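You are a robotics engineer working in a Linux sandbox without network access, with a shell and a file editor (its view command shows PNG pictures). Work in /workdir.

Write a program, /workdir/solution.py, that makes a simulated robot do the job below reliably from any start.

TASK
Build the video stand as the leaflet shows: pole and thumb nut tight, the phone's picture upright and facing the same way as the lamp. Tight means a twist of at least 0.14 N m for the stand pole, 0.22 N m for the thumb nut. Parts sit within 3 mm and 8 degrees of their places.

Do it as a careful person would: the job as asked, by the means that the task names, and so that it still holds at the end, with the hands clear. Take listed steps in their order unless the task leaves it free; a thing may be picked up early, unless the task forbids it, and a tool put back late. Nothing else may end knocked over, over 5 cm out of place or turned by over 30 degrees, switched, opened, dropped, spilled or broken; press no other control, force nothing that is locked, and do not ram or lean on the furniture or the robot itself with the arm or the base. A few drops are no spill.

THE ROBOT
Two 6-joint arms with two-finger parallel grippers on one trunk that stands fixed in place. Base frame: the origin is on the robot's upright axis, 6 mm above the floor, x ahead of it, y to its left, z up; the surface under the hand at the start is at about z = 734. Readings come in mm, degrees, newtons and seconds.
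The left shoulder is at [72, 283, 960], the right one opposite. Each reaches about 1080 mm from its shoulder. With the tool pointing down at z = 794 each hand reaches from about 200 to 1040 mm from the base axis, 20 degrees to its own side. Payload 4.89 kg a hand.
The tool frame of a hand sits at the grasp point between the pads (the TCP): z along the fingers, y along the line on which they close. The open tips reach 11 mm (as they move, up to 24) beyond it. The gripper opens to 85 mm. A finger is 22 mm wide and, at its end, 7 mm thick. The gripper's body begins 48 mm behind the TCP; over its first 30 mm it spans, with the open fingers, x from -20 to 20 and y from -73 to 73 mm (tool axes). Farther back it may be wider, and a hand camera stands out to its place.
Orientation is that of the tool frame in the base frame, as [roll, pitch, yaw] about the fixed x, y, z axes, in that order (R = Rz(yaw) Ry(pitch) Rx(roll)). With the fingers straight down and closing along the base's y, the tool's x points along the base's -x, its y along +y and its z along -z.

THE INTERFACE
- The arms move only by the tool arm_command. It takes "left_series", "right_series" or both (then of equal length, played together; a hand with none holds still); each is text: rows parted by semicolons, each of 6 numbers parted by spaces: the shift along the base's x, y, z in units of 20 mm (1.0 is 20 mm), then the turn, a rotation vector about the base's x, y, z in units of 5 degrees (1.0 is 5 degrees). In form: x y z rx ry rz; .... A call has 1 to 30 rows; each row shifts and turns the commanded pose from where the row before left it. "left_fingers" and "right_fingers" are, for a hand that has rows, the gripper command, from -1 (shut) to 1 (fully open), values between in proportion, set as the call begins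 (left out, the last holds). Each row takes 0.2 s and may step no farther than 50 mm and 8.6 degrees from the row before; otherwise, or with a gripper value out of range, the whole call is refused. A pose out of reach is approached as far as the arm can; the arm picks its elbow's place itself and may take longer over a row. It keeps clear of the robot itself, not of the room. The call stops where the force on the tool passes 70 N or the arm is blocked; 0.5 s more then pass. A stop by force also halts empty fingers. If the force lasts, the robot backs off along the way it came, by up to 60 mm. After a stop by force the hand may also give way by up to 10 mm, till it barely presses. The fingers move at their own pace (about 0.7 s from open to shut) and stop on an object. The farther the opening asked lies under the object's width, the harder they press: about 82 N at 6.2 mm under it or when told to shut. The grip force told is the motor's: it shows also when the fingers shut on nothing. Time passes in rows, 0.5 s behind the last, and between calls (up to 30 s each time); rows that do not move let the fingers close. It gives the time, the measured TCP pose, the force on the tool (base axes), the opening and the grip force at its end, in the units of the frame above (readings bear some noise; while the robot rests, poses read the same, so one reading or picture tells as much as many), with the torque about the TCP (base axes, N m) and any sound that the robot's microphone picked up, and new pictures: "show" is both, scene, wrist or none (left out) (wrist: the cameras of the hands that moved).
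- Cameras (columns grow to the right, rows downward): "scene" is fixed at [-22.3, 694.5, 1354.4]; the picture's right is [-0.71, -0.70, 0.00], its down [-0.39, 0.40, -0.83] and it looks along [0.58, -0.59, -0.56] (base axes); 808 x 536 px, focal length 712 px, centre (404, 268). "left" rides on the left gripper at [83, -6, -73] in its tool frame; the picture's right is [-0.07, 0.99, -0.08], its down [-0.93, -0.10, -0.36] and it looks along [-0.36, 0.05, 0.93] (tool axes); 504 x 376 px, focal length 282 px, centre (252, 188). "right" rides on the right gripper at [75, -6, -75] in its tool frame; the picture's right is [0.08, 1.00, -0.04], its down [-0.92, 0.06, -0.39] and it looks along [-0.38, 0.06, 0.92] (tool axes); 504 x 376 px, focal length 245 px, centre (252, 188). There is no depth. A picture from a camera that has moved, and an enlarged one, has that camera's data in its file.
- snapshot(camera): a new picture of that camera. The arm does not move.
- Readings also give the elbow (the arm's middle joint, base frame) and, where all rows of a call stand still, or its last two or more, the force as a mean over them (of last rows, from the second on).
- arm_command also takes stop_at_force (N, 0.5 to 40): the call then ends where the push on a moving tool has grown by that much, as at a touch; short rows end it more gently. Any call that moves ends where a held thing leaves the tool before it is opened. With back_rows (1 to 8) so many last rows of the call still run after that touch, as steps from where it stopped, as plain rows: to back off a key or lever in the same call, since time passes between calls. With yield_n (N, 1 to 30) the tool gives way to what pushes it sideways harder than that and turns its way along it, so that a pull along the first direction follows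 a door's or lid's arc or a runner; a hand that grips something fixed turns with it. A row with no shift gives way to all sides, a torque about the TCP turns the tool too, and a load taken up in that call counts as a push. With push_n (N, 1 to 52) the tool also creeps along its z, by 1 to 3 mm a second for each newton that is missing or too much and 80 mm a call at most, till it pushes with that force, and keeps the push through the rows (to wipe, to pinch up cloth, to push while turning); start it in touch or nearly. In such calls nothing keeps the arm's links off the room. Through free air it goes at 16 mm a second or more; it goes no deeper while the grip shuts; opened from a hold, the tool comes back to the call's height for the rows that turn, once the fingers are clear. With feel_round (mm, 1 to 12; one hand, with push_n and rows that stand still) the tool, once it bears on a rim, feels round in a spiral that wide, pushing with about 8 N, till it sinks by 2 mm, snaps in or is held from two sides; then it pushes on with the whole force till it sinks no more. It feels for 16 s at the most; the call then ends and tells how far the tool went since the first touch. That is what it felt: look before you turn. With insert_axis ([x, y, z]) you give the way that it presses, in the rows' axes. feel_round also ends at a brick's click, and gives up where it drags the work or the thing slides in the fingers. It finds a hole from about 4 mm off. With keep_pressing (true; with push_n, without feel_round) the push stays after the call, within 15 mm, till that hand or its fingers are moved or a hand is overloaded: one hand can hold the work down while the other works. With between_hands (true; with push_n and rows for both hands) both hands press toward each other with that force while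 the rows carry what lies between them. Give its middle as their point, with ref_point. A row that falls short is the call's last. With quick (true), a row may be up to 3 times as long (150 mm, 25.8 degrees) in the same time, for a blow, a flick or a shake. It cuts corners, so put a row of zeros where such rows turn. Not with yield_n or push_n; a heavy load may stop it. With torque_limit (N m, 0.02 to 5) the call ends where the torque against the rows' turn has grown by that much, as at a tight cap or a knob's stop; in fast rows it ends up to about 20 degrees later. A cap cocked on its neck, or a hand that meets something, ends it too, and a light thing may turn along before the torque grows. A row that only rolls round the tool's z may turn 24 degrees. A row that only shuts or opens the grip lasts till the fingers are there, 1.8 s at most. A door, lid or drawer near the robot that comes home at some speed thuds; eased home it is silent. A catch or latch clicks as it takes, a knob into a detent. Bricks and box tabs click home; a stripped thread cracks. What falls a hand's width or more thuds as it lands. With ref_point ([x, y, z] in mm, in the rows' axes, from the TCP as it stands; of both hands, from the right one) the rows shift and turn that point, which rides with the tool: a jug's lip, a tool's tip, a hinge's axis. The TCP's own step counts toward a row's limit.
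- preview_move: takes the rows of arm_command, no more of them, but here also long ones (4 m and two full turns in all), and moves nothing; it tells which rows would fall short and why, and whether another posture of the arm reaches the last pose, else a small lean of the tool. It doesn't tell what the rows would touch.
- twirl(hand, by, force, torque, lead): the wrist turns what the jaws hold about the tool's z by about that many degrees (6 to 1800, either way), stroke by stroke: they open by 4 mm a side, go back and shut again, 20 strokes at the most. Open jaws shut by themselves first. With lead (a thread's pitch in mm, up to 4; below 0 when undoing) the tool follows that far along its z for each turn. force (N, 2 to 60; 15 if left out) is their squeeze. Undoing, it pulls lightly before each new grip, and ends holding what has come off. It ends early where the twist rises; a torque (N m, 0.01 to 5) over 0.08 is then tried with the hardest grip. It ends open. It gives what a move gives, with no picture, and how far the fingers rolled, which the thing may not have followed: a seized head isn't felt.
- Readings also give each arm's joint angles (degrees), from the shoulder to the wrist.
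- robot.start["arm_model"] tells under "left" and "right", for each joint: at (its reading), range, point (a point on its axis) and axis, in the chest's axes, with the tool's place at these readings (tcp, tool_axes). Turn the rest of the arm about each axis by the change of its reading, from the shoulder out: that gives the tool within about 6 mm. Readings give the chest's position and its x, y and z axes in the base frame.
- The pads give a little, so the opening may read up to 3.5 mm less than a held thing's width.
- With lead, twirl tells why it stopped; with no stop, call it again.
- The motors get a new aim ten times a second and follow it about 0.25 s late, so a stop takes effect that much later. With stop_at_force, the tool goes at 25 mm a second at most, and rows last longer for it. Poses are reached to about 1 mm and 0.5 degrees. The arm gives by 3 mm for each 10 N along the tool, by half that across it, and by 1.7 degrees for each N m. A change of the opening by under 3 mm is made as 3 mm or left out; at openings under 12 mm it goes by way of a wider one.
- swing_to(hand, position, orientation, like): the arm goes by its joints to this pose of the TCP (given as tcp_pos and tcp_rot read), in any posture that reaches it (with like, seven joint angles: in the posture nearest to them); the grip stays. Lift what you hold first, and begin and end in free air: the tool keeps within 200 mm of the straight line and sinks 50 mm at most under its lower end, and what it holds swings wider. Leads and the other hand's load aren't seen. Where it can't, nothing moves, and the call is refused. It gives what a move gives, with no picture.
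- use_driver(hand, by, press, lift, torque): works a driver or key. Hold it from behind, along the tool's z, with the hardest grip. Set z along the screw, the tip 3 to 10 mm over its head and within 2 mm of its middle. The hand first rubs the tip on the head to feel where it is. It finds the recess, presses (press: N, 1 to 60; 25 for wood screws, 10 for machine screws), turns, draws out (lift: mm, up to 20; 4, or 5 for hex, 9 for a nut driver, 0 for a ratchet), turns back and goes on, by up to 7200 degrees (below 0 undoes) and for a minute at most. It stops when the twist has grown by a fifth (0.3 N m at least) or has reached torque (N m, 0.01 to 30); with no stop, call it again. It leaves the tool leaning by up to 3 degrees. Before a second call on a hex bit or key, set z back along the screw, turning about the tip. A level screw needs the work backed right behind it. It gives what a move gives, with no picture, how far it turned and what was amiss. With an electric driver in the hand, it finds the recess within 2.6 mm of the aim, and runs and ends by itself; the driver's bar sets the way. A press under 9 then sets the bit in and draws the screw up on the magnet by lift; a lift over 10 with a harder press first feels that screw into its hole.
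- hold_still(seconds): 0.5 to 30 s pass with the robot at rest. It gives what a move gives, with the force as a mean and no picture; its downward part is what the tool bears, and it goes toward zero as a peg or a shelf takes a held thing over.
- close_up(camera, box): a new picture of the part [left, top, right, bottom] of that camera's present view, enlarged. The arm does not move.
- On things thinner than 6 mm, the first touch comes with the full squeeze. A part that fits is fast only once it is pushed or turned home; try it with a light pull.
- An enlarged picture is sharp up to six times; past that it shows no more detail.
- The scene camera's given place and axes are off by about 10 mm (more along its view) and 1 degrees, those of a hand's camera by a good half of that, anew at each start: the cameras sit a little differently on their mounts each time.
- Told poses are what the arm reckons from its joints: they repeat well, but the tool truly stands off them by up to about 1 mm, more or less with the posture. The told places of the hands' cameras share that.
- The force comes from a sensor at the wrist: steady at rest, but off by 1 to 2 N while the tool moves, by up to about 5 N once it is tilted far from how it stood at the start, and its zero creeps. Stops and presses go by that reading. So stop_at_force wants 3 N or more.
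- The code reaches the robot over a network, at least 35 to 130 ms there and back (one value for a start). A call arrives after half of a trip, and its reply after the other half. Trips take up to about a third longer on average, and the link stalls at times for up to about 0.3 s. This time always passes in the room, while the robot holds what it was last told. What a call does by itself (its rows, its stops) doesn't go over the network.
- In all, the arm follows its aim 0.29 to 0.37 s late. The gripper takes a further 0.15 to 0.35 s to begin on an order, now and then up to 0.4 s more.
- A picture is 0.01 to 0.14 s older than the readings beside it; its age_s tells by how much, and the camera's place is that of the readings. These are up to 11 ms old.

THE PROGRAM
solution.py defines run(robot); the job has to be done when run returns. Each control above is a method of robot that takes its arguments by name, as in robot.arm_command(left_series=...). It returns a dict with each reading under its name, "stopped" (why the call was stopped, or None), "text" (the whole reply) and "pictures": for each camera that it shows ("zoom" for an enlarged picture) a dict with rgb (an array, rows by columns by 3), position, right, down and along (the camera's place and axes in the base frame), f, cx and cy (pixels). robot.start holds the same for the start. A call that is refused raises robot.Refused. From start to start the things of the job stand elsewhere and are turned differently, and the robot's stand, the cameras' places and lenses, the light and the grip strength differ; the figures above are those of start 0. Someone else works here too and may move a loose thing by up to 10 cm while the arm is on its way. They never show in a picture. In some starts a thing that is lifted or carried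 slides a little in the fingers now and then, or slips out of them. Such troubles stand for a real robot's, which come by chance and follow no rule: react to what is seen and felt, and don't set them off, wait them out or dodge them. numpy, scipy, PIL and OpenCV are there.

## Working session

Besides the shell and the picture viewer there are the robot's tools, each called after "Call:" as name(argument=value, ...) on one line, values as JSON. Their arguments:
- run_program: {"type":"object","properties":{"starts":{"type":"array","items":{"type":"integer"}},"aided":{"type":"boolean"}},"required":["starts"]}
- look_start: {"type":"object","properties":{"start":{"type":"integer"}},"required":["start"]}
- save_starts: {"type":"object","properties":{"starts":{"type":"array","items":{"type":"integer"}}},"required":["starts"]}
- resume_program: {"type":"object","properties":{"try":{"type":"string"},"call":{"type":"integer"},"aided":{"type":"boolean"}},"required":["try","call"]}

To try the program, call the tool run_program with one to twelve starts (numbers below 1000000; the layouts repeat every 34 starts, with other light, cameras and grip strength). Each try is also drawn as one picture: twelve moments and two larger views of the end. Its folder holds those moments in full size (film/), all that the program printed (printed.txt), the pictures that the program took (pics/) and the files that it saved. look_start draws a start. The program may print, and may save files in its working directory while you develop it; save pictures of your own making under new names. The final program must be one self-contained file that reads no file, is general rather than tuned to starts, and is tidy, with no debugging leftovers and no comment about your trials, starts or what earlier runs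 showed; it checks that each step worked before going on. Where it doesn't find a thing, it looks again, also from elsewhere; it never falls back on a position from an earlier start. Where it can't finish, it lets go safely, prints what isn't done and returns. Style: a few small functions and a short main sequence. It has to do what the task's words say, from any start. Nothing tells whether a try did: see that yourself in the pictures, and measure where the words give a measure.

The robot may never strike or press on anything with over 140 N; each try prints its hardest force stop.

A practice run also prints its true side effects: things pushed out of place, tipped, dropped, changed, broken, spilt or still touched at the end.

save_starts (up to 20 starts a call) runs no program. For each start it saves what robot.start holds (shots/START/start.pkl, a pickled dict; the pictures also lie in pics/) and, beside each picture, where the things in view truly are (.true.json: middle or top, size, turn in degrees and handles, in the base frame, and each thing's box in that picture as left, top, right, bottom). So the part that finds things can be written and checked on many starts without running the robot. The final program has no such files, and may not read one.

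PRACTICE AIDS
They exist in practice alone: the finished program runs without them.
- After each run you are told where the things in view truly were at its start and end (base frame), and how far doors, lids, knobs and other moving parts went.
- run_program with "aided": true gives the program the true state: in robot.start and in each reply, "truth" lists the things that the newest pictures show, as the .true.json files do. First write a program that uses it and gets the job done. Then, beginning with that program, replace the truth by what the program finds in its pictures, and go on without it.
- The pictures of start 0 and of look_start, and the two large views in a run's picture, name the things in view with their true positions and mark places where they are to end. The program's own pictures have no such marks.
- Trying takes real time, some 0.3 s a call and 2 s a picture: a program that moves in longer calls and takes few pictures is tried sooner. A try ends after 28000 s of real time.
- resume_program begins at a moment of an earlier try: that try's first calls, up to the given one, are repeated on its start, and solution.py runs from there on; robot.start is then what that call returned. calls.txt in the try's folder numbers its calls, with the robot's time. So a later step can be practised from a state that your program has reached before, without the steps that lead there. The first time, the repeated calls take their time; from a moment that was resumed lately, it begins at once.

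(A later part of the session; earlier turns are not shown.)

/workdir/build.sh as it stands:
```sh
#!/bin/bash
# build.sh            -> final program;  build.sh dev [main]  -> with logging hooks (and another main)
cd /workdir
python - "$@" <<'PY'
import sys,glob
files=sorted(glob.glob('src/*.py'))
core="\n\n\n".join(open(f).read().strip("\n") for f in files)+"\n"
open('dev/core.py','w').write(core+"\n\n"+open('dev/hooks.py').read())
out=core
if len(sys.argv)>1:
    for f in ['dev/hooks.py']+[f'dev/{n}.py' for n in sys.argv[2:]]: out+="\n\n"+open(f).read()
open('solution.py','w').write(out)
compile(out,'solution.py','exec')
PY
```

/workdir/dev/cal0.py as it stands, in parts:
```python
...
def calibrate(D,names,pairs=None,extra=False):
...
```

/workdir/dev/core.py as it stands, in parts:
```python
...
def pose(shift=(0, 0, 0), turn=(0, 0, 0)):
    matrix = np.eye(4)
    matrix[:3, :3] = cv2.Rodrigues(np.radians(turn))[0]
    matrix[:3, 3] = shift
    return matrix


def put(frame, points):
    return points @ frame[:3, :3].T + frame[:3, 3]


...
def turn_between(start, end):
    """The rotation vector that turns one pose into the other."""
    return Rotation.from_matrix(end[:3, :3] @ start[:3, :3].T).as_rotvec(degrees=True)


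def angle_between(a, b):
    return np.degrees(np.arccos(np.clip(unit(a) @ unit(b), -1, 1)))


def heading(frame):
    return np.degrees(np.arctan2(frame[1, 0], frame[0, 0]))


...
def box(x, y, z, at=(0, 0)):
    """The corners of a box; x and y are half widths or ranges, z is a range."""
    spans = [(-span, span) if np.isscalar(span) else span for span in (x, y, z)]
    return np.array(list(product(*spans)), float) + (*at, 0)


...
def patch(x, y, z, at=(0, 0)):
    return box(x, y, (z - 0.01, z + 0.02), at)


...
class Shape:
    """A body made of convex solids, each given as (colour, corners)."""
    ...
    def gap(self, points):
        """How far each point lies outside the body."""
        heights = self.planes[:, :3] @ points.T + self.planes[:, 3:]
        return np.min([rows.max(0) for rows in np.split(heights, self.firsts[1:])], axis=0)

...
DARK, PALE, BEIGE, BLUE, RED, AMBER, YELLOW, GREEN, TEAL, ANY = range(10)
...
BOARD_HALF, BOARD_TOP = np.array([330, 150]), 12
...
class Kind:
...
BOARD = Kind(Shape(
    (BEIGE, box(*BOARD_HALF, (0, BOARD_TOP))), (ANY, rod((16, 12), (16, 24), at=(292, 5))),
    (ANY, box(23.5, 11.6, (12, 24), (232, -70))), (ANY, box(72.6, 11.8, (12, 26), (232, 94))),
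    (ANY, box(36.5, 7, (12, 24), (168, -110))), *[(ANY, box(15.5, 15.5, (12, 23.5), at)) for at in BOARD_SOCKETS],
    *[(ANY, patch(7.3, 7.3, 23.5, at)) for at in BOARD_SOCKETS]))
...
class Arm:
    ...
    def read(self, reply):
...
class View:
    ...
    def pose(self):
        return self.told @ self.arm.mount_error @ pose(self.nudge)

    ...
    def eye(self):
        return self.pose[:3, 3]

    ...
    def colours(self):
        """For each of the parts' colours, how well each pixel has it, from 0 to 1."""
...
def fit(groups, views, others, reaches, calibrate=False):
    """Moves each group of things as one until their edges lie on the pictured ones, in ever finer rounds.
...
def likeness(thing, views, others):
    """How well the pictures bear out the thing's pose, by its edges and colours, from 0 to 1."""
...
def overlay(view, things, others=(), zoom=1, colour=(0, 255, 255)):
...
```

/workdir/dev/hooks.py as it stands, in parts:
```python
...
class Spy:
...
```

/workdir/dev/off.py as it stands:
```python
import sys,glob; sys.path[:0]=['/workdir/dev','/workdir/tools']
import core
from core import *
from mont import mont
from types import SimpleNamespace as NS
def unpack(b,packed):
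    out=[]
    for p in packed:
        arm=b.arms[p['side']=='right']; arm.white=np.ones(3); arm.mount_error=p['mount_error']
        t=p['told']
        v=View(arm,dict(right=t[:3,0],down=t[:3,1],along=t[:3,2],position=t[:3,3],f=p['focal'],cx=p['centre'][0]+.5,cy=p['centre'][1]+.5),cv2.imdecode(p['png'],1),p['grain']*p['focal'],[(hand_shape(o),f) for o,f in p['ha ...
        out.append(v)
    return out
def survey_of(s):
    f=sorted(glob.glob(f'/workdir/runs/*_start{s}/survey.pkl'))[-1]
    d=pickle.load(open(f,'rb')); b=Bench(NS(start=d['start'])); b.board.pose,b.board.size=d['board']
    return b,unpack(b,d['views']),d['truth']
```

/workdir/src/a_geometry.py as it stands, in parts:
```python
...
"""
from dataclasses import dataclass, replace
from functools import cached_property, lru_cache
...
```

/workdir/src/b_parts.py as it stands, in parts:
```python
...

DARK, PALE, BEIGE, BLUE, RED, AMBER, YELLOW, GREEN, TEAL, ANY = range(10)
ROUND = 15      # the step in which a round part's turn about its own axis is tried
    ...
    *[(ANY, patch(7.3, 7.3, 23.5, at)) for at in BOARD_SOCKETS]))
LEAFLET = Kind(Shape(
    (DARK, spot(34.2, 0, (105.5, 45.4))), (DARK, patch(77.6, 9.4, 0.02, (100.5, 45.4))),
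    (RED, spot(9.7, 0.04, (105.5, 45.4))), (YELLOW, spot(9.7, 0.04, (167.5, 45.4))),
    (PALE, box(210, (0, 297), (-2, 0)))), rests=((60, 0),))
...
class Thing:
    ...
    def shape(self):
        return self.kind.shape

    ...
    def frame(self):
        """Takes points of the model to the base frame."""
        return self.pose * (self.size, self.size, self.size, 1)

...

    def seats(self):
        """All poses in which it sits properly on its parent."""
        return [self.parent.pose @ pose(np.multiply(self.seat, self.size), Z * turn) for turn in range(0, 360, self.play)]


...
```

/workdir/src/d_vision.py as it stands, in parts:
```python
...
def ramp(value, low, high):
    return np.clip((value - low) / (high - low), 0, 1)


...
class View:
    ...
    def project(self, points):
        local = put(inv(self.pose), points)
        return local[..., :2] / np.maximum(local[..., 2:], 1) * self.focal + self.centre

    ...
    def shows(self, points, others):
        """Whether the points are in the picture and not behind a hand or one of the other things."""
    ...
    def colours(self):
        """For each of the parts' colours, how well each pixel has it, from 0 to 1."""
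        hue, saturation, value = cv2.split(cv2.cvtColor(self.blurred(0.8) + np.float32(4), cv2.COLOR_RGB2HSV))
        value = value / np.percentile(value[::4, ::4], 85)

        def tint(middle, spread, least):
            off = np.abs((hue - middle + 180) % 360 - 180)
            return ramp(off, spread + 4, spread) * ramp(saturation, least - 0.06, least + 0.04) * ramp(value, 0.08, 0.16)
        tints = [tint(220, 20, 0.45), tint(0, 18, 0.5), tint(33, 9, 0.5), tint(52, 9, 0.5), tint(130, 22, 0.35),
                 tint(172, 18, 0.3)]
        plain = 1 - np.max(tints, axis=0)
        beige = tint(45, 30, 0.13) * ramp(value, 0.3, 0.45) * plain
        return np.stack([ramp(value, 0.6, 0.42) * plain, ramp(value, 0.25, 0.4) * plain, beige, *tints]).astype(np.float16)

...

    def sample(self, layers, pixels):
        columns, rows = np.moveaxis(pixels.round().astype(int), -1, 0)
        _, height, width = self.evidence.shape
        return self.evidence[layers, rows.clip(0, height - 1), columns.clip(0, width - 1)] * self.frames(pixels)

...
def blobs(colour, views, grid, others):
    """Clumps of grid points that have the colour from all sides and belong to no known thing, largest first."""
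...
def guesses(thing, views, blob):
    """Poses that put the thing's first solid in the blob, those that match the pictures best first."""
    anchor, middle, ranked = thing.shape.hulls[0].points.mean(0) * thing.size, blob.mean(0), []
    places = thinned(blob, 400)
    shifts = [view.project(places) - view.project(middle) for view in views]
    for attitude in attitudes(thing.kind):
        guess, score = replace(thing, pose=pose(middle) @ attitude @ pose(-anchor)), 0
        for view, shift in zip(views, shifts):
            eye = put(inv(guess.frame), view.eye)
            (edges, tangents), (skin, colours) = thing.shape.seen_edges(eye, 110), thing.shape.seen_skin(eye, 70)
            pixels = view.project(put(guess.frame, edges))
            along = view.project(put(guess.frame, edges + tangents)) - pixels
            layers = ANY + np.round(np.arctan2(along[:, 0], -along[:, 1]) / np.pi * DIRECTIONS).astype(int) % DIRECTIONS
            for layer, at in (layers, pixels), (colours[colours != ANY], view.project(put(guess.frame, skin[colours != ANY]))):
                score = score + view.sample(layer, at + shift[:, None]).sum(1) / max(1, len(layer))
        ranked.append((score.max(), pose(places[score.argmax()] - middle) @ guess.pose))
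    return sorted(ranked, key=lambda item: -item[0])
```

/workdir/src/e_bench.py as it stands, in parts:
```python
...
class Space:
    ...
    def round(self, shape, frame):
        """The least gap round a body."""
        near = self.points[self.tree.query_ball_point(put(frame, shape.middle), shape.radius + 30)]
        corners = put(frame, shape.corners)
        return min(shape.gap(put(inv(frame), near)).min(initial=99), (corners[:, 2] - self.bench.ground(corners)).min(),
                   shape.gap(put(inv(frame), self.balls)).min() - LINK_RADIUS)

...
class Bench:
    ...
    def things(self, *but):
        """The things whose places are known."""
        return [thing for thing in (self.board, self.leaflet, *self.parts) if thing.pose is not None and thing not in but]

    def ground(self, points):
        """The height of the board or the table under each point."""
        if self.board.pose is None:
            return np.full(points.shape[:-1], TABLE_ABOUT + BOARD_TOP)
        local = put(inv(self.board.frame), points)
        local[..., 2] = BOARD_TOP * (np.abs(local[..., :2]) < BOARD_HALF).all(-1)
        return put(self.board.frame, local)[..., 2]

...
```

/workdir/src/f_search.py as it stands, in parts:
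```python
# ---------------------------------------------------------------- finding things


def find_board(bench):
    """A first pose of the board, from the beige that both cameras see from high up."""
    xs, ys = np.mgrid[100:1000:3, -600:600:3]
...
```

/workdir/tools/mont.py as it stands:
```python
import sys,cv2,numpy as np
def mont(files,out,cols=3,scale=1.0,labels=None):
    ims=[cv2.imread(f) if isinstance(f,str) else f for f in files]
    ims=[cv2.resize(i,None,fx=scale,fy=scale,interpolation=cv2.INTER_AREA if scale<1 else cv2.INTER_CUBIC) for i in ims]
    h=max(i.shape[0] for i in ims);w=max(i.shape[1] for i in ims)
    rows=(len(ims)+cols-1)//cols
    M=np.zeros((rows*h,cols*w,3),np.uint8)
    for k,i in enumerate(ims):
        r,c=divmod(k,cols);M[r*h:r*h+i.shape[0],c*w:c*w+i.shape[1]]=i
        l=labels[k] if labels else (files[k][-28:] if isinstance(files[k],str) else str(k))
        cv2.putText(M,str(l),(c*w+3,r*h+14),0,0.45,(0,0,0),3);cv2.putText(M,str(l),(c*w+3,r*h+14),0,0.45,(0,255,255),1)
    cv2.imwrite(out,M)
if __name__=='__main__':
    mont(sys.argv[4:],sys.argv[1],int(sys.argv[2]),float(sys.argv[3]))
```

```bash
cd /workdir && cat > dev/t1.py <<'EOF'
from off import *
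for s in [0,1,2,3,4,8,9,10,16,21,24,33]:
    b,views,truth=survey_of(s); t0=time.time()
    sc=fit([[b.board]],views,[],(30,24,18,12,9,6,4,3,2,1.5),calibrate=True)
    t=truth['beige work board'][0]; p=b.board.pose
    print(s,p[:3,3]-[*t['centre'][:2],t['foot_top_z'][0]],round(heading(p)-t['yaw'],1),'tilt %.2f'%angle_between(p[:3,2],Z),'len %.1f'%(b.board.size*660-t['size'][0]),'%.2f'%sc[0],[np.r_[a.mount_error[:3,3],turn_between(np.eye(4),a.mount_error)] for a in b.arms],'%.1f'%(time.time()-t0))
EOF
python dev/t1.py
```

```text
0 [-0.6 -0.  -4.3] -0.1 tilt 1.15 len -2.9 0.62 [array([ 6.9, -2.7,  1.1, -0.4,  0. , -0.2]), array([ 4.7, -0.5, -6.1,  0.2, -0.1, -0.7])] 1.8
1 [-2.2  6.5 -6.2] -1.3 tilt 0.59 len -14.6 0.35 [array([-1.8, -7.4, 13.6, -0. , -0.5,  1. ]), array([ 7.6, -6. , -0.8, -0.9, -1.1,  0.4])] 1.6
2 [ 0.5 -0.7 -4. ] -0.1 tilt 0.67 len 0.8 0.61 [array([-5. , -4.2,  1.3,  0.1,  0.3, -0.2]), array([ 0.5, -4.6,  8.2, -0.3,  0.1, -0.5])] 1.7
3 [ 0.2  0.5 -1.1] -0.5 tilt 0.10 len -1.6 0.63 [array([  0.2,  -0.3, -11.4,   0.1,   0.4,  -0.2]), array([ 2. ,  6.2, -6.8,  0.1,  0.1,  0.4])] 1.5
4 [ 0.   0.7 -8.9] 0.3 tilt 0.42 len -0.6 0.58 [array([ 2. ,  9.1,  0.2,  0.5,  0.1, -0.3]), array([-2.5,  4. ,  4.4,  0.9,  0.6,  0.1])] 1.7
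8 [-1.9  0.5 -5.7] -0.4 tilt 0.26 len -2.7 0.57 [array([-0.3, -4. ,  6.9, -0.4, -0.8,  0.1]), array([-5.6,  9.3, 12.9,  1.5, -0. ,  0.2])] 1.5
9 [  1.4   0.4 -14.4] -0.2 tilt 1.01 len -0.2 0.50 [array([-1. , -9.6, 20.4, -0.4, -0.7,  0. ]), array([-2. , -8. ,  8.5, -0.1, -0.2, -0.1])] 1.5
10 [ 0.8 -0.2 -0.8] 0.2 tilt 0.04 len 0.4 0.61 [array([-0.6,  4.8,  8. ,  0.1, -0.8,  0.1]), array([ 1.1,  6.3, -1.6, -0.1,  0.2, -0. ])] 1.6
16 [-1.8  1.5 -6.3] -0.2 tilt 1.00 len 2.3 0.58 [array([-0.7,  3.7,  2.4,  0. ,  0. , -0.4]), array([-5.5,  2.5, 13.2, -0.2,  0. , -0.2])] 1.7
21 [-0.   0.7 -6.3] 0.5 tilt 0.70 len 0.6 0.40 [array([ 4.1, -5. , -2.5, -0.8, -0.5, -0. ]), array([-10.4,   1.7,   2. ,   0.5,   0.1,  -0.2])] 1.6
24 [-0.6 -0.3 -3.8] -0.2 tilt 0.67 len -1.0 0.61 [array([-0.1,  5. ,  4.6, -0.1,  0.2,  0. ]), array([-6.4, -6.1, -3.8, -0.3,  0.6, -0.1])] 1.5
33 [ 1.7  2.3 -2.1] 0.5 tilt 0.75 len -6.4 0.48 [array([-2.3, -3.4,  0.8, -0.3, -0. , -0.4]), array([-4.4, -8.7,  7.3, -1. , -0.3, -0.2])] 1.6
```

```bash
cd /workdir && cat > dev/t1.py <<'EOF'
from off import *
import copy
FLAT=Kind(Shape((BEIGE,patch(*BOARD_HALF,BOARD_TOP))))
SLAB=Kind(Shape((BEIGE,np.r_[box(*BOARD_HALF,(0,11.8)),box(*(BOARD_HALF-.2),(0,12))])))
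for s in [0,1,2,3,4,8,9,10,16,21,24,33]:
  for name,kind,mask in (('flat',FLAT,0),('slab',SLAB,0),('mask',SLAB,1)):
    b,views,truth=survey_of(s); t0=time.time()
    b.board.kind=kind; vs=views
    if mask:
        vs=[]
        for v in views:
            w=copy.copy(v); m=np.dstack([(v.colours[BEIGE]*200).astype(np.uint8)]*3); w.blurred=lambda sg,m=m: cv2.GaussianBlur(m,(0,0),sg); vs.append(w)
    fit([[b.board]],vs,[],(30,24,18,12,8),calibrate=True); z0=b.board.pose[2,3]
    b.board.kind=BOARD
    sc=fit([[b.board]],views,[],(8,6,6,4,4,3,2,1.5),calibrate=True)
    t=truth['beige work board'][0]; p=b.board.pose
    print(s,name,'%.1f'%(z0-t['foot_top_z'][0]),p[:3,3]-[*t['centre'][:2],t['foot_top_z'][0]],'%.2f'%angle_between(p[:3,2],Z),'%.1f'%(b.board.size*660-t['size'][0]),'%.2f'%sc[0],end=' | ')
  print()
EOF
python dev/t1.py
```

```text
0 flat -0.7 [-1.  -0.4  0.6] 0.20 -2.1 0.68 | 0 slab 1.5 [-1.  -0.4  0.6] 0.19 -2.1 0.68 | 0 mask -0.1 [-1.  -0.4  0.6] 0.19 -2.0 0.68 | 
1 flat -2.6 [-0.5  1.7 -2.1] 0.12 -3.4 0.41 | 1 slab -1.3 [-0.2  0.7 -1.3] 0.14 -0.9 0.42 | 1 mask -2.2 [ 0.1  0.3 -0.9] 0.11 -0.1 0.42 | 
2 flat -2.0 [0.6 0.2 0. ] 0.26 -2.1 0.65 | 2 slab -1.9 [ 2.1  0.4 -0.8] 0.54 -2.3 0.61 | 2 mask -0.6 [-0.3 -0.1 -0.1] 0.18 -1.0 0.67 | 
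3 flat 2.8 [0.5 0.5 0.3] 0.11 -1.5 0.65 | 3 slab 3.4 [0.5 0.5 0.2] 0.11 -1.5 0.65 | 3 mask -0.6 [0.5 0.5 0.3] 0.11 -1.5 0.65 | 
4 flat -4.0 [-0.4  0.4 -2.6] 0.12 0.1 0.62 | 4 slab -3.4 [-0.2  0.4 -1.3] 0.10 0.2 0.63 | 4 mask -2.7 [-0.1  0.4 -1.3] 0.10 0.2 0.63 | 
8 flat -0.7 [-0.8 -0.9 -0.6] 0.10 1.2 0.64 | 8 slab 1.1 [-0.8 -0.9 -0.6] 0.11 1.2 0.64 | 8 mask -1.5 [-0.8 -0.9 -0.6] 0.11 1.2 0.64 | 
9 flat -4.1 [ 0.7  0.2 -3.4] 0.10 -0.0 0.55 | 9 slab -3.2 [ 0.7  0.2 -3.2] 0.10 -0.0 0.55 | 9 mask -2.6 [ 1.   0.1 -1.4] 0.06 0.0 0.57 | 
10 flat 0.9 [ 0.7 -0.3  0.1] 0.03 0.5 0.61 | 10 slab 1.2 [ 0.7 -0.3  0.1] 0.04 0.5 0.61 | 10 mask -1.3 [ 0.7 -0.3  0. ] 0.03 0.5 0.61 | 
16 flat -2.7 [ 0.  -0.  -0.3] 0.09 0.4 0.66 | 16 slab -1.8 [ 0.  -0.  -0.3] 0.10 0.3 0.66 | 16 mask -1.3 [ 0.  -0.  -0.3] 0.10 0.4 0.66 | 
21 flat -2.4 [ 0.3  0.2 -0.2] 0.20 -0.4 0.42 | 21 slab -2.6 [-0.1  1.2 -0.3] 0.29 -3.4 0.41 | 21 mask -0.8 [ 0.2  0.2 -0.1] 0.18 -0.4 0.45 | 
24 flat -1.5 [-0.9 -0.9  0.3] 0.17 0.4 0.65 | 24 slab -0.6 [-0.9 -0.9  0.3] 0.17 0.4 0.65 | 24 mask -0.8 [-0.9 -0.9  0.2] 0.17 0.4 0.65 | 
33 flat -1.4 [ 0.7  0.7 -0.5] 0.06 -0.9 0.46 | 33 slab -2.4 [ 0.7  1.9 -0.4] 0.12 -4.6 0.46 | 33 mask -0.6 [-0.6  0.8  0.3] 0.04 -0.9 0.55 | 
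```

```bash
cd /workdir && cat > dev/t1.py <<'EOF'
from off import *
import copy
SLAB=Kind(Shape((BEIGE,np.r_[box(*BOARD_HALF,(0,11.8)),box(*(BOARD_HALF-.2),(0,12))])))
ims=[]
for s,k in [(1,6),(21,2),(9,6)]:
    b,views,truth=survey_of(s); t0=time.time()
    b.board.kind=SLAB; vs=[]
    for v in views:
        w=copy.copy(v); m=np.dstack([(v.colours[BEIGE]*200).astype(np.uint8)]*3); w.blurred=lambda sg,m=m: cv2.GaussianBlur(m,(0,0),sg); vs.append(w)
    fit([[b.board]],vs,[],(30,24,18,12,8),calibrate=True); b.board.kind=BOARD
    for i in range(3):
        sc=fit([[b.board]],views,[],(8,6,6,4,4,3,2,1.5),calibrate=True); t=truth['beige work board'][0]; print(s,b.board.pose[:3,3]-[*t['centre'][:2],t['foot_top_z'][0]],sc)
    print([round(likeness(b.board,[v],[]),2) for v in views])
    v=views[k]; ims+=[overlay(v,[b.board])[:560],np.dstack([(v.colours[c]*255).astype(np.uint8) for c in (DARK,BEIGE,AMBER)])[:560]]
mont(ims,'/workdir/view/a.png',2,0.8)
EOF
python dev/t1.py
```

```text
1 [ 0.1  0.3 -0.9] [np.float64(0.42246299548767313)]
1 [ 0.1  0.3 -1. ] [np.float64(0.4229919064977189)]
1 [ 0.1  0.3 -1. ] [np.float64(0.42290489114658364)]
[np.float64(0.4), np.float64(0.42), np.float64(0.42), np.float64(0.43), np.float64(0.54), np.float64(0.4), np.float64(0.32), np.float64(0.39), np.float64(0.43), np.float64(0.45)]
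21 [ 0.2  0.2 -0.1] [np.float64(0.4547205459670303)]
21 [ 0.2  0.2 -0.1] [np.float64(0.4547261162286921)]
21 [ 0.2  0.2 -0.1] [np.float64(0.4536380524259895)]
[np.float64(0.52), np.float64(0.45), np.float64(0.46), np.float64(0.55), np.float64(0.5), np.float64(0.47), np.float64(0.39), np.float64(0.38), np.float64(0.46), np.float64(0.37)]
9 [ 1.   0.1 -1.4] [np.float64(0.5731321518965448)]
9 [ 1.   0.1 -1.4] [np.float64(0.5787862704547819)]
9 [ 1.   0.1 -1.4] [np.float64(0.5784707223910389)]
[np.float64(0.62), np.float64(0.56), np.float64(0.57), np.float64(0.58), np.float64(0.56), np.float64(0.58), np.float64(0.5), np.float64(0.59), np.float64(0.66)]
```

View /workdir/view/a.png

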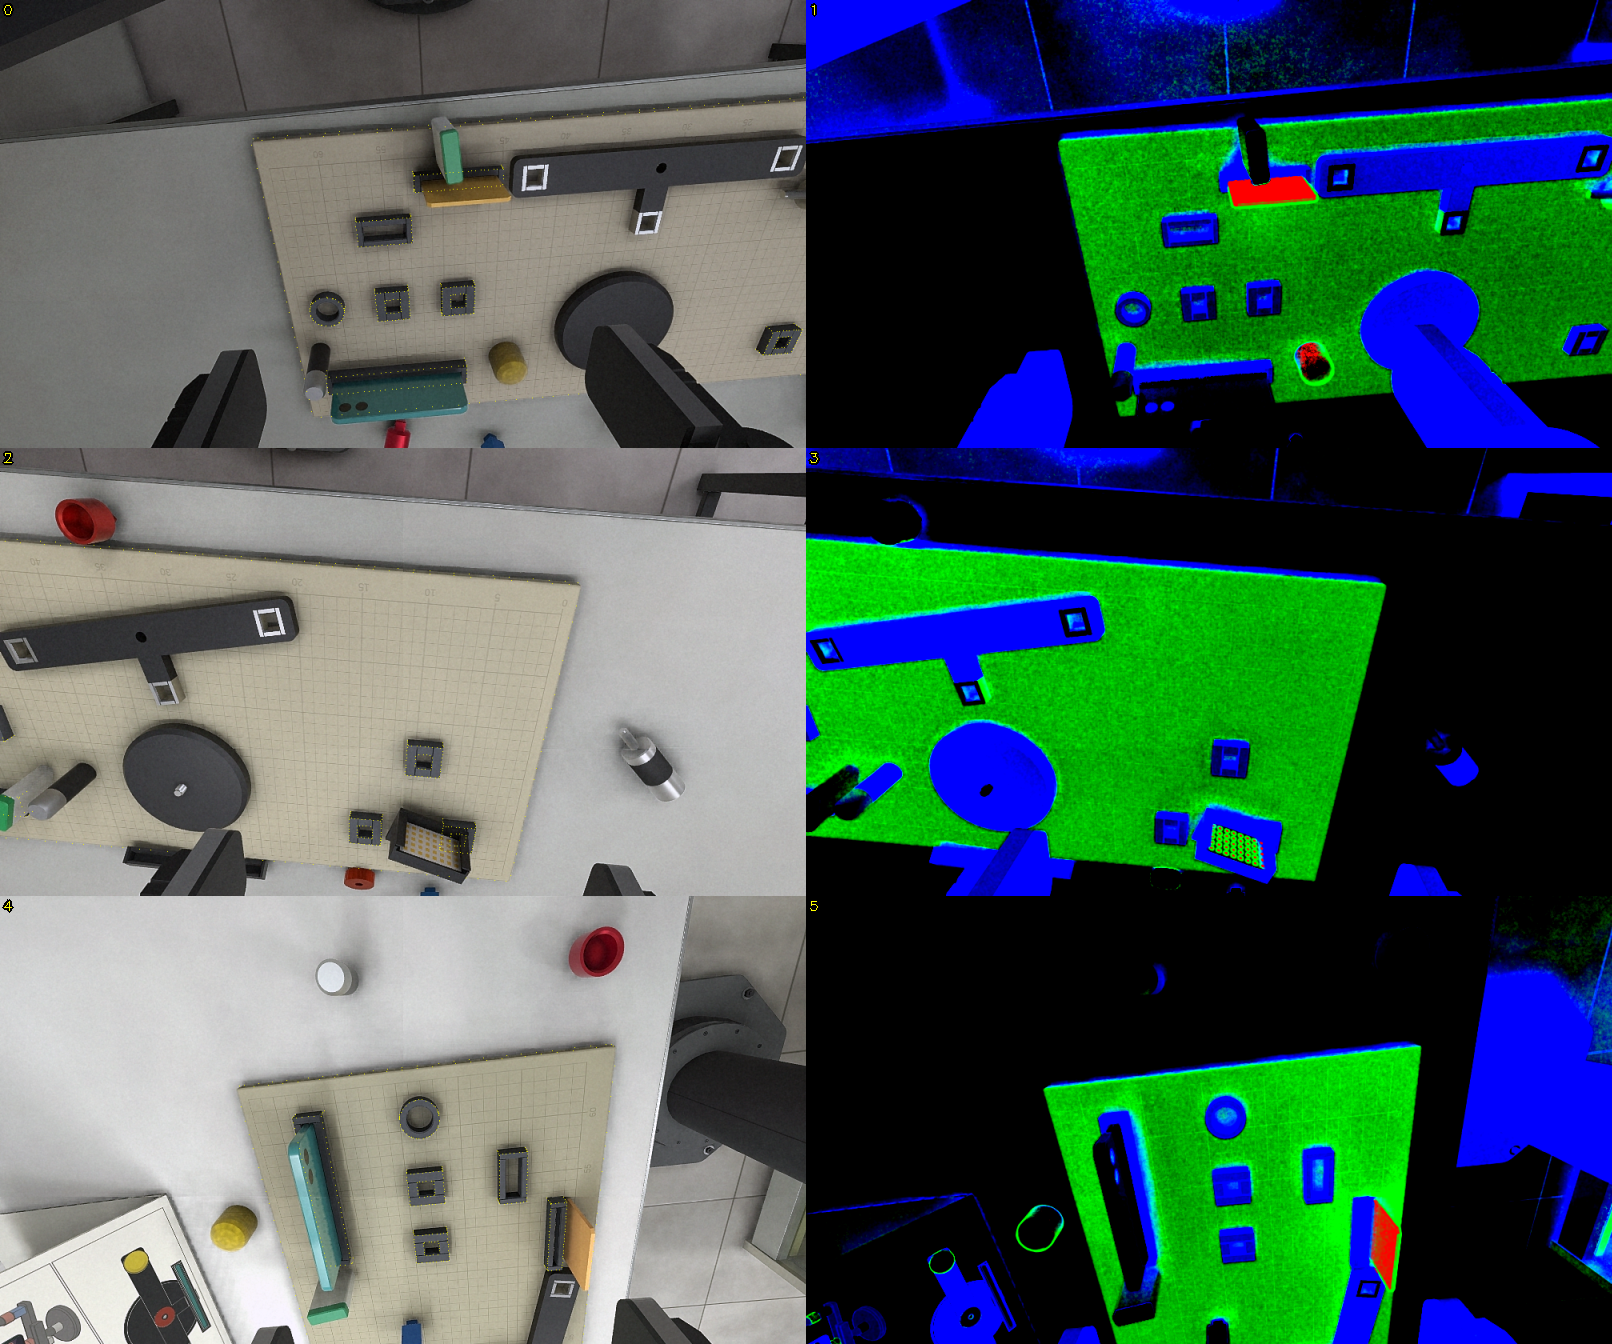

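```bash
cd /workdir && python - <<'EOF'
p='/workdir/src/b_parts.py'; s=open(p).read()
s=s.replace('''LEAFLET = Kind(''','''BOARD_OUTLINE = Kind(Shape((BEIGE, np.r_[box(*BOARD_HALF, (5, 11.8)), box(*BOARD_HALF - 0.2, (5, 12))])))
LEAFLET = Kind(''')
open(p,'w').write(s)
p='/workdir/src/d_vision.py'; s=open(p).read()
s=s.replace('''    def sample(self''','''    def mask(self, colour):
        """This view with the one colour white and all else black."""
        view, image = copy(self), np.dstack([self.colours[colour] * 255] * 3).astype(np.uint8)
        view.blurred = lambda sigma: cv2.GaussianBlur(image, (0, 0), sigma)
        return view

    def sample(self''')
s=s.replace("tint(45, 30, 0.13)","tint(45, 35, 0.11)")
open(p,'w').write(s)
p='/workdir/src/a_geometry.py'; s=open(p).read()
s=s.replace("from dataclasses","from copy import copy\nfrom dataclasses")
open(p,'w').write(s)
p='/workdir/src/f_search.py'; s=open(p).read()
s+='''def calibrate(bench, views):
    """Finds the board, the size of the set and how the cameras truly sit on the hands."""
    outline = replace(bench.board, kind=BOARD_OUTLINE)
    fit([[outline]], [view.mask(BEIGE) for view in views], [], (30, 24, 18, 12, 8), calibrate=True)
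    bench.board = replace(outline, kind=BOARD)
    fit([[bench.board]], views, [], (8, 6, 6, 4, 4, 3, 2, 1.5), calibrate=True)
    for part in bench.parts:
        part.size = bench.board.size


'''
open(p,'w').write(s)
EOF
./build.sh dev main_survey
cat >> dev/off.py <<'EOF'
def calibrated(s):
    b,views,truth=survey_of(s); calibrate(b,views); return b,views,truth
HAVE=sorted({int(f.split('start')[1].split('/')[0]) for f in glob.glob('/workdir/runs/01[1-9]_*/survey.pkl')+glob.glob('/workdir/runs/0[2-9]?_*/survey.pkl')+glob.glob('/workdir/runs/[1-9]??_*/survey.pkl')})
EOF
cat > dev/t1.py <<'EOF'
from off import *
from truth import S,load
R={}
def take(name,hsv,ref,u,r=1):
    x,y=u.round().astype(int); p=hsv[y-r:y+r+1,x-r:x+r+1].reshape(-1,3).copy(); p[:,2]/=ref; p[:,0]=(p[:,0]+60)%360-60; return np.median(p,0)
def pts(t):
    c=np.array(t['centre'],float); n=t['name']
    if n=='lamp battery': return c+Z*25 if t['tilt']<10 else None
    if n=='microphone': return None
    if n=='stand foot': return c+X*30
    if n=='beige work board': return c+Y*60+X*-30
    return c
for s in HAVE:
    b,views,truth=calibrated(s); t=truth['beige work board'][0]; print(s,b.board.pose[:3,3]-[*t['centre'][:2],t['foot_top_z'][0]],end=' ')
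    for side in ('left','right'):
      A={}
      for v in views:
        if v.arm.side!=side: continue
        hsv=cv2.cvtColor(v.blurred(0.8)+np.float32(4),cv2.COLOR_RGB2HSV); ref=np.percentile(hsv[::4,::4,2],85)
        for n,ts in truth.items():
            for t in ts:
                p=pts(t)
                if p is not None and v.shows(p[None],[])[0]: A.setdefault(n,[]).append(take(n,hsv,ref,v.project(p)))
      for n,a in A.items():
        if len(a)>2: R.setdefault(n,[]).append(np.median(a,0))
print()
np.set_printoptions(precision=2)
for n,a in R.items():
    a=np.array(a); print(n[:14].ljust(14),len(a),'hue',np.percentile(a[:,0],[0,10,50,90,100]).round(),'sat',np.percentile(a[:,1],[0,10,50,90,100]),'val',np.percentile(a[:,2],[0,10,50,90,100]))
EOF
python dev/t1.py
```

```text
0 [-1.  -0.4  0.6] 1 [ 0.1  0.3 -1. ] 2 [-0.3 -0.1 -0.1] 3 [0.5 0.5 0.3] 4 [-0.2  0.4 -1.3] 8 [-0.8 -0.9 -0.6] 9 [ 1.   0.1 -1.4] 10 [ 0.7 -0.3  0. ] 16 [ 0.  -0.  -0.3] 21 [ 0.2  0.2 -0.1] 24 [-0.9 -0.9  0.3] 33 [-0.6  0.8  0.2] 
beige work boa 24 hue [32. 37. 45. 50. 53.] sat [0.13 0.14 0.17 0.2  0.2 ] val [0.69 0.78 0.92 1.04 1.08]
stand foot     24 hue [180. 214. 222. 232. 240.] sat [0.03 0.04 0.06 0.07 0.08] val [0.24 0.31 0.37 0.48 0.53]
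microphone hol 18 hue [-9. -7. -2.  8. 10.] sat [0.72 0.74 0.82 0.88 0.92] val [0.41 0.45 0.58 0.96 1.1 ]
cross bar      24 hue [180. 201. 224. 240. 240.] sat [0.02 0.02 0.05 0.07 0.08] val [0.24 0.25 0.32 0.39 0.42]
thumb nut      17 hue [-9. -4.  4. 10. 11.] sat [0.7  0.75 0.79 0.85 0.88] val [0.42 0.48 0.66 0.94 1.06]
stand pole     14 hue [  0.  69. 210. 240. 240.] sat [0.02 0.02 0.02 0.04 0.04] val [0.21 0.23 0.26 0.32 0.33]
phone cradle   14 hue [ 36.  96. 215. 236. 240.] sat [0.03 0.03 0.04 0.07 0.13] val [0.19 0.2  0.26 0.34 0.35]
lamp battery   14 hue [132. 133. 138. 149. 151.] sat [0.51 0.52 0.56 0.64 0.66] val [0.65 0.73 0.82 0.86 0.92]
video lamp     14 hue [  0.  44. 208. 220. 240.] sat [0.03 0.03 0.05 0.13 0.16] val [0.09 0.14 0.3  0.47 1.13]
riser          23 hue [211. 213. 216. 219. 222.] sat [0.63 0.65 0.7  0.75 0.77] val [0.42 0.48 0.57 0.81 0.91]
windscreen     16 hue [46. 47. 49. 53. 53.] sat [0.61 0.67 0.81 0.87 0.92] val [0.73 0.83 0.91 1.   1.15]
demo phone     12 hue [133. 138. 152. 161. 167.] sat [0.24 0.26 0.33 0.36 0.43] val [0.45 0.49 0.58 0.64 0.66]
amber diffuser 16 hue [29. 30. 36. 41. 41.] sat [0.53 0.61 0.63 0.66 0.71] val [0.65 0.74 0.82 0.87 0.93]
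```

```bash
cd /workdir && python - <<'EOF'
p='/workdir/src/b_parts.py'; s=open(p).read()
s=s.replace("DARK, PALE, BEIGE, BLUE, RED, AMBER, YELLOW, GREEN, TEAL, ANY = range(10)","DARK, PALE, BEIGE, BLUE, RED, YELLOW, GREEN, ANY = range(8)").replace("(AMBER,","(YELLOW,").replace("(TEAL,","(GREEN,")
open(p,'w').write(s)
p='/workdir/src/d_vision.py'; s=open(p).read()
s=s.replace('''[tint(220, 20, 0.45), tint(0, 18, 0.5), tint(33, 9, 0.5), tint(52, 9, 0.5), tint(130, 22, 0.35),
                 tint(172, 18, 0.3)]''','''[tint(220, 20, 0.45), tint(-3, 19, 0.5), tint(44, 21, 0.45), tint(155, 40, 0.25)]''')
s=s.replace("ramp(value, 0.6, 0.42)","ramp(value, 0.68, 0.48)")
open(p,'w').write(s)
p='/workdir/src/f_search.py'; s=open(p).read()
s+='''def grid_over(bench, low, high):
    """Points over a stretch of the table, given by two corners in the board's frame."""
    points = np.moveaxis(np.mgrid[low[0]:high[0]:3, low[1]:high[1]:3, 0:1], 0, -1)
    points = put(bench.board.pose, points)
    points[..., 2] = bench.ground(points)
    return points + np.arange(3, 72, 3)[:, None] * Z


def match(thing, blob, views, others):
    """The thing as it fits best in the blob, and how well."""
    middle = blob.mean(0)
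    views = [view for view in views if view.shows(middle[None], [])[0]]
    views = sorted(views, key=lambda view: norm(view.eye - middle) / view.focal)[:5]
    tried = []
    for guess in guesses(thing, views, blob)[:4]:
        tried.append((fit([[guess]], views, others, (6, 4, 3, 2, 1.5))[0], guess))
    return max(tried, key=lambda item: item[0], default=(0, thing))


def search(bench, wanted, views, grid):
    """Gives a pose to each of the wanted things that the views show."""
    wanted = [thing for thing in wanted if thing.pose is None]
    matches = []
    for colour in {thing.shape.colours[0] for thing in wanted}:
        kinds = {thing.kind: thing for thing in wanted if thing.shape.colours[0] == colour}
        for blob, thing in product(blobs(colour, views, grid, bench.things())[:len(kinds) + 5], kinds.values()):
            if norm(np.ptp(blob, axis=0)) > 0.6 * np.ptp(thing.shape.hulls[0].points, axis=0).max():
                matches.append(match(thing, blob, views, bench.things()))
    found = []
    for score, guess in sorted(matches, key=lambda item: -item[0]):
        free = [thing for thing in wanted if thing.kind is guess.kind and thing.pose is None]
        if score > LIKELY and free and not any(guess.overlaps(thing) for thing in found):
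            free[0].pose = guess.pose
            found.append(free[0])
    if found:
        search(bench, wanted, views, grid)


'''
s=s.replace("finding things\n\n","finding things\n\nLIKELY = 0.5        # the least likeness at which a thing counts as seen\n\n")
open(p,'w').write(s)
p='/workdir/src/d_vision.py'; s=open(p).read()
s=s.replace('''        ranked.append((score.max(), pose(places[score.argmax()] - middle) @ guess.pose))
    return sorted(ranked, key=lambda item: -item[0])''','''        ranked.append((score.max(), replace(thing, pose=pose(places[score.argmax()] - middle) @ guess.pose)))
    return [guess for score, guess in sorted(ranked, key=lambda item: -item[0]) if score > 0]''').replace('"""Poses that put the thing\'s first solid in the blob, those that match the pictures best first."""','"""The thing in poses that put its first solid in the blob, those that match the pictures best first."""')
s=s.replace("guess, score = replace(thing, pose=pose(middle) @ attitude @ pose(-anchor)), 0","guess, score = replace(thing, pose=pose(middle) @ attitude @ pose(-anchor)), np.zeros(len(places))")
open(p,'w').write(s)
p='/workdir/src/b_parts.py'; s=open(p).read()
s=s.replace('''    def seats(self):''','''    def overlaps(self, other):
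        return any((a.shape.gap(put(inv(a.frame) @ b.frame, b.shape.cloud)) < 0).mean() > 0.1
                   for a, b in ((self, other), (other, self)))

    def seats(self):''')
open(p,'w').write(s)
EOF
./build.sh dev main_survey
cat >> dev/hooks.py <<'EOF'
def true_of(thing, truth=None):
    name = 'riser' if 'riser' in thing.name else {'leaflet': 'video stand leaflet', 'work board': 'beige work board'}.get(thing.name, thing.name)
    ts = (truth or Spy.truth).get(name)
    return min(ts, key=lambda t: norm(t['centre'] - thing.middle)) if ts else None
def error_of(thing, truth=None):
    t = true_of(thing, truth)
    if t is None: return None
    d = thing.middle - t['centre']; sym = thing.kind.symmetry; tilt = angle_between(thing.pose[:3, 2], Z)
    dy = 0 if sym == ROUND or t.get('tilt', 0) > 10 else (heading(thing.pose) - t['yaw'] + sym / 2) % sym - sym / 2
    return np.r_[d, dy, tilt - t.get('tilt', 0)]
EOF
./build.sh dev main_survey
cat > dev/t2.py <<'EOF'
from off import *
_m=core.match
def m(thing,blob,views,others):
    t0=time.time(); r=_m(thing,blob,views,others)
    if r[0]>0.3 and V: print('    ',thing.name,len(blob),blob.mean(0),'%.2f'%r[0],error_of(r[1],truth),'%.1fs'%(time.time()-t0))
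    return r
core.match=m
V='v' in sys.argv
for s in [int(a) for a in sys.argv[1:] if a.isdigit()] or HAVE:
    b,views,truth=calibrated(s); t0=time.time()
    search(b,[b.leaflet],views,grid_over(b,(-100,170),(300,380)))
    search(b,b.parts,views,grid_over(b,(-460,-210),(460,280)))
    print(s,'%.0fs'%(time.time()-t0))
    for t in [b.leaflet]+b.parts:
        if t.pose is None: print('  MISSING',t.name); continue
        e=error_of(t,truth)
        print('  ',t.name,e,'%.2f'%likeness(t,views,b.things()))
EOF
python dev/t2.py 0 v
```

```text
     leaflet 9030 [771.1   7.2 771.4] 0.59 [-161.1 -147.9   22.6  151.4   60.2] 1.2s
     leaflet 3827 [660.3 192.5 757.7] 0.49 [-284.8  111.     6.3   91.2   60. ] 1.6s
     leaflet 2650 [730.7 200.3 770.8] 0.55 [-152.1  -27.2   16.   166.2   60.2] 1.5s
     leaflet 213 [819.9  37.6 752.9] 0.53 [ -82.4 -158.4  -15.8  155.6   60. ] 1.1s
     leaflet 23 [744.5  18.9 751.4] 0.63 [-108.8 -230.   -26.8 -178.8   59.8] 0.5s
     stand foot 14276 [532.9 115.1 769.6] 0.85 [-1.7 -2.  -0.8  0.   0.6] 0.1s
     stand pole 14276 [532.9 115.1 769.6] 0.53 [264.   31.3   5.1   0.    1.2] 0.8s
     cross bar 14276 [532.9 115.1 769.6] 0.41 [185.2  61.5   3.6 -52.    0.3] 1.1s
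     video lamp 14276 [532.9 115.1 769.6] 0.51 [-137.   -76.5    9.1    0.    -0.2] 4.0s
     microphone 14276 [532.9 115.1 769.6] 0.54 [ -4.3 362.9 -11.6   0.   90.9] 0.7s
     stand pole 11863 [371.2  58.5 767.4] 0.58 [106.9  51.7   7.    0.  -86.2] 0.7s
     cross bar 11863 [371.2  58.5 767.4] 0.82 [-0.5 -1.2 -0.3  1.5  1.9] 1.6s
     phone cradle 11863 [371.2  58.5 767.4] 0.71 [-229.7 -331.1   -0.1   21.4   92.2] 2.3s
     video lamp 11863 [371.2  58.5 767.4] 0.59 [-272.3  -85.8   -6.8    0.    84.6] 4.0s
     microphone 11863 [371.2  58.5 767.4] 0.73 [-110.2  341.   -15.8    0.    91.9] 0.7s
     stand pole 6404 [646.6 185.2 759.5] 0.57 [337.9  76.   -9.4   0.   -2.6] 0.8s
     phone cradle 6404 [646.6 185.2 759.5] 0.57 [  73.5 -251.7   -3.   -34.5   90.4] 2.2s
     video lamp 6404 [646.6 185.2 759.5] 0.75 [-3.   1.5  2.1  0.  -2.6] 3.7s
     microphone 6404 [646.6 185.2 759.5] 0.65 [122.7 474.  -21.7   0.   94.8] 0.6s
     stand pole 4662 [760.5   5.4 779.2] 0.60 [466.7 -94.6  24.4   0.   -0.3] 0.7s
     phone cradle 4662 [760.5   5.4 779.2] 0.49 [ 164.  -429.8    7.4   47.1  171.1] 2.0s
     video lamp 4662 [760.5   5.4 779.2] 0.51 [ 101.9 -191.1   29.3    0.   -61.1] 3.5s
     microphone 4662 [760.5   5.4 779.2] 0.66 [259.3 311.1  -2.6   0.   90. ] 0.6s
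     stand pole 4034 [608.9 438.4 756. ] 0.59 [282.3 284.6   4.9   0.    4.3] 0.7s
     phone cradle 4034 [608.9 438.4 756. ] 0.93 [-2.3 -1.4  0.2 -0.2 -0. ] 2.2s
     video lamp 4034 [608.9 438.4 756. ] 0.41 [-56.4 206.4   8.7   0.   -2.8] 3.5s
     microphone 4034 [608.9 438.4 756. ] 0.70 [ 66.4 672.   -9.3   0.   84.4] 0.6s
     stand pole 2467 [729.2 200.  771.9] 0.60 [433.7  88.2  11.7   0.   -1. ] 0.7s
     video lamp 2467 [729.2 200.  771.9] 0.44 [85.6 14.3  1.3  0.  -3.7] 3.5s
     microphone 2467 [729.2 200.  771.9] 0.65 [220.9 479.2  -6.2   0.  179.4] 0.6s
     stand pole 1262 [295.8 102.6 763.4] 0.90 [-0.2 -1.4  1.   0.   0. ] 0.8s
     phone cradle 1262 [295.8 102.6 763.4] 0.42 [-344.1 -344.    35.    -0.    88.9] 1.9s
     video lamp 1262 [295.8 102.6 763.4] 0.49 [-379.3 -109.9   33.     0.   -69.1] 3.6s
     microphone 1262 [295.8 102.6 763.4] 0.65 [-203.4  386.   -16.9    0.    86.9] 0.6s
     stand pole 864 [ 334.1 -245.2  783.6] 0.42 [  34.2 -351.6   35.8    0.   -88.6] 0.4s
     stand pole 847 [ 445.7 -137.9  770.3] 0.54 [ 149.8 -254.7   13.6    0.     3.5] 0.8s
     microphone 847 [ 445.7 -137.9  770.3] 0.65 [-58.2 136.1  -8.5   0.   84.9] 0.6s
     stand foot 587 [281.  114.8 798.4] 0.46 [-268.4  -15.2   49.6    0.     1.2] 0.1s
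     video lamp 587 [281.  114.8 798.4] 0.57 [-377.1 -101.    48.3    0.    -4.9] 3.3s
     microphone 587 [281.  114.8 798.4] 0.49 [-241.9  379.2   33.3    0.    89.2] 0.6s
     stand pole 481 [ 514.7 -122.7  769.1] 0.56 [ 225.  -240.9   22.     0.   -87.4] 0.7s
     microphone 481 [ 514.7 -122.7  769.1] 0.59 [ 15.9 162.3 -14.1   0.  176.7] 0.6s
     microphone's riser 549 [ 439.5 -181.7  774. ] 0.71 [-0.3 -0.5  2.  -0.5  0.1] 0.6s
     microphone's riser 523 [509.2   6.3 772.6] 0.79 [-0.8 -0.7  1.8 -0.2  0.2] 0.7s
     thumb nut 721 [657.6  68.6 759.1] 0.68 [ 343.7 -250.5    5.7    0.   172.7] 0.6s
     microphone holder 721 [657.6  68.6 759.1] 0.79 [-1.1 -0.   0.8 28.2  0.3] 0.7s
     thumb nut 713 [315.3 318.2 761.4] 0.94 [-1.2 -1.4  0.8  0.   0.4] 0.5s
     microphone holder 713 [315.3 318.2 761.4] 0.68 [-344.1  248.5   -0.9   40.6   15.5] 0.6s
     windscreen 1355 [ 419.7 -256.5  759.8] 0.79 [0.2 0.2 1.2 0.  0.6] 0.5s
     amber diffuser 1225 [396.8 -77.5 783.3] 0.80 [-1.2 -0.5 -1.2  2.  -0.1] 0.6s
     lamp battery 1798 [ 598.9 -110.4  786.8] 0.62 [  -7.8 -292.9   41.    49.3   92.7] 1.3s
     demo phone 1798 [ 598.9 -110.4  786.8] 0.76 [ 0.1 -0.4  0.3 -0.1  0.1] 2.5s
     lamp battery 308 [639.  140.3 788.9] 0.86 [-0.7 -0.3 -0.5 -0.2  0. ] 1.1s
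     lamp battery 84 [759.2  60.5 786.1] 0.70 [118.9 -87.3  48.9  53.7 174.1] 0.5s
0 97s
   leaflet [-108.8 -230.   -26.8 -178.8   59.8] 0.59
   stand foot [-1.7 -2.  -0.8  0.   0.6] 0.82
   stand pole [-0.2 -1.4  1.   0.   0. ] 0.87
   cross bar [-0.5 -1.2 -0.3  1.5  1.9] 0.81
   thumb nut [-1.2 -1.4  0.8  0.   0.4] 0.91
   lamp's riser [-0.8 -0.7  1.8 -0.2  0.2] 0.78
   microphone's riser [-0.3 -0.5  2.  -0.5  0.1] 0.71
   phone cradle [-2.3 -1.4  0.2 -0.2 -0. ] 0.92
   microphone holder [-1.1 -0.   0.8 28.2  0.3] 0.72
   video lamp [-3.   1.5  2.1  0.  -2.6] 0.71
   microphone [259.3 311.1  -2.6   0.   90. ] 0.66
   amber diffuser [-1.2 -0.5 -1.2  2.  -0.1] 0.77
   lamp battery [-0.7 -0.3 -0.5 -0.2  0. ] 0.82
   windscreen [0.2 0.2 1.2 0.  0.6] 0.78
   demo phone [ 0.1 -0.4  0.3 -0.1  0.1] 0.76
```

```bash
cd /workdir && cat > dev/t1.py <<'EOF'
from off import *
ims=[]
for s,k in ((0,0),(9,0)):
    b,views,truth=calibrated(s); t=truth['video stand leaflet'][0]; print(t)
    L=b.leaflet; L.pose=pose((*t['centre'][:2],t['foot_top_z'][0]+3),Z*t['yaw'])@pose((0,-93,0),(60,0,0))
    ims.append(overlay(views[k],[L],colour=(0,0,255))[350:])
    print(fit([[L]],views,[],(12,8,6,4,3,2,1.5)),L.pose,error_of(L,truth))
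    ims.append(overlay(views[k],[L],colour=(0,0,255))[350:])
mont(ims,'/workdir/view/a.png',2,0.9)
EOF
python dev/t1.py
```

```text
{'name': 'video stand leaflet', 'centre': [822.0, 113.0, 867.0], 'size': [420.0, 193.0, 265.0], 'yaw': -81.0, 'tilt': 0, 'foot_top_z': [734.0, 999.0]}
[np.float64(0.8270007631241775)] [[  0.2   0.5  -0.9 725.7]
 [ -1.    0.1  -0.1  98.6]
 [  0.    0.9   0.5 739.8]
 [  0.    0.    0.    1. ]] [-22.5  -2.9   1.1  -0.3  60.2]
{'name': 'video stand leaflet', 'centre': [964.0, -129.0, 878.0], 'size': [420.0, 193.0, 265.0], 'yaw': -101.0, 'tilt': 0, 'foot_top_z': [745.0, 1011.0]}
[np.float64(0.8487604483075212)] [[  -0.2    0.5   -0.9  869.7]
 [  -1.    -0.1    0.2 -110.4]
 [   0.     0.9    0.5  750. ]
 [   0.     0.     0.     1. ]] [-20.5   4.6   0.    0.2  60. ]
```

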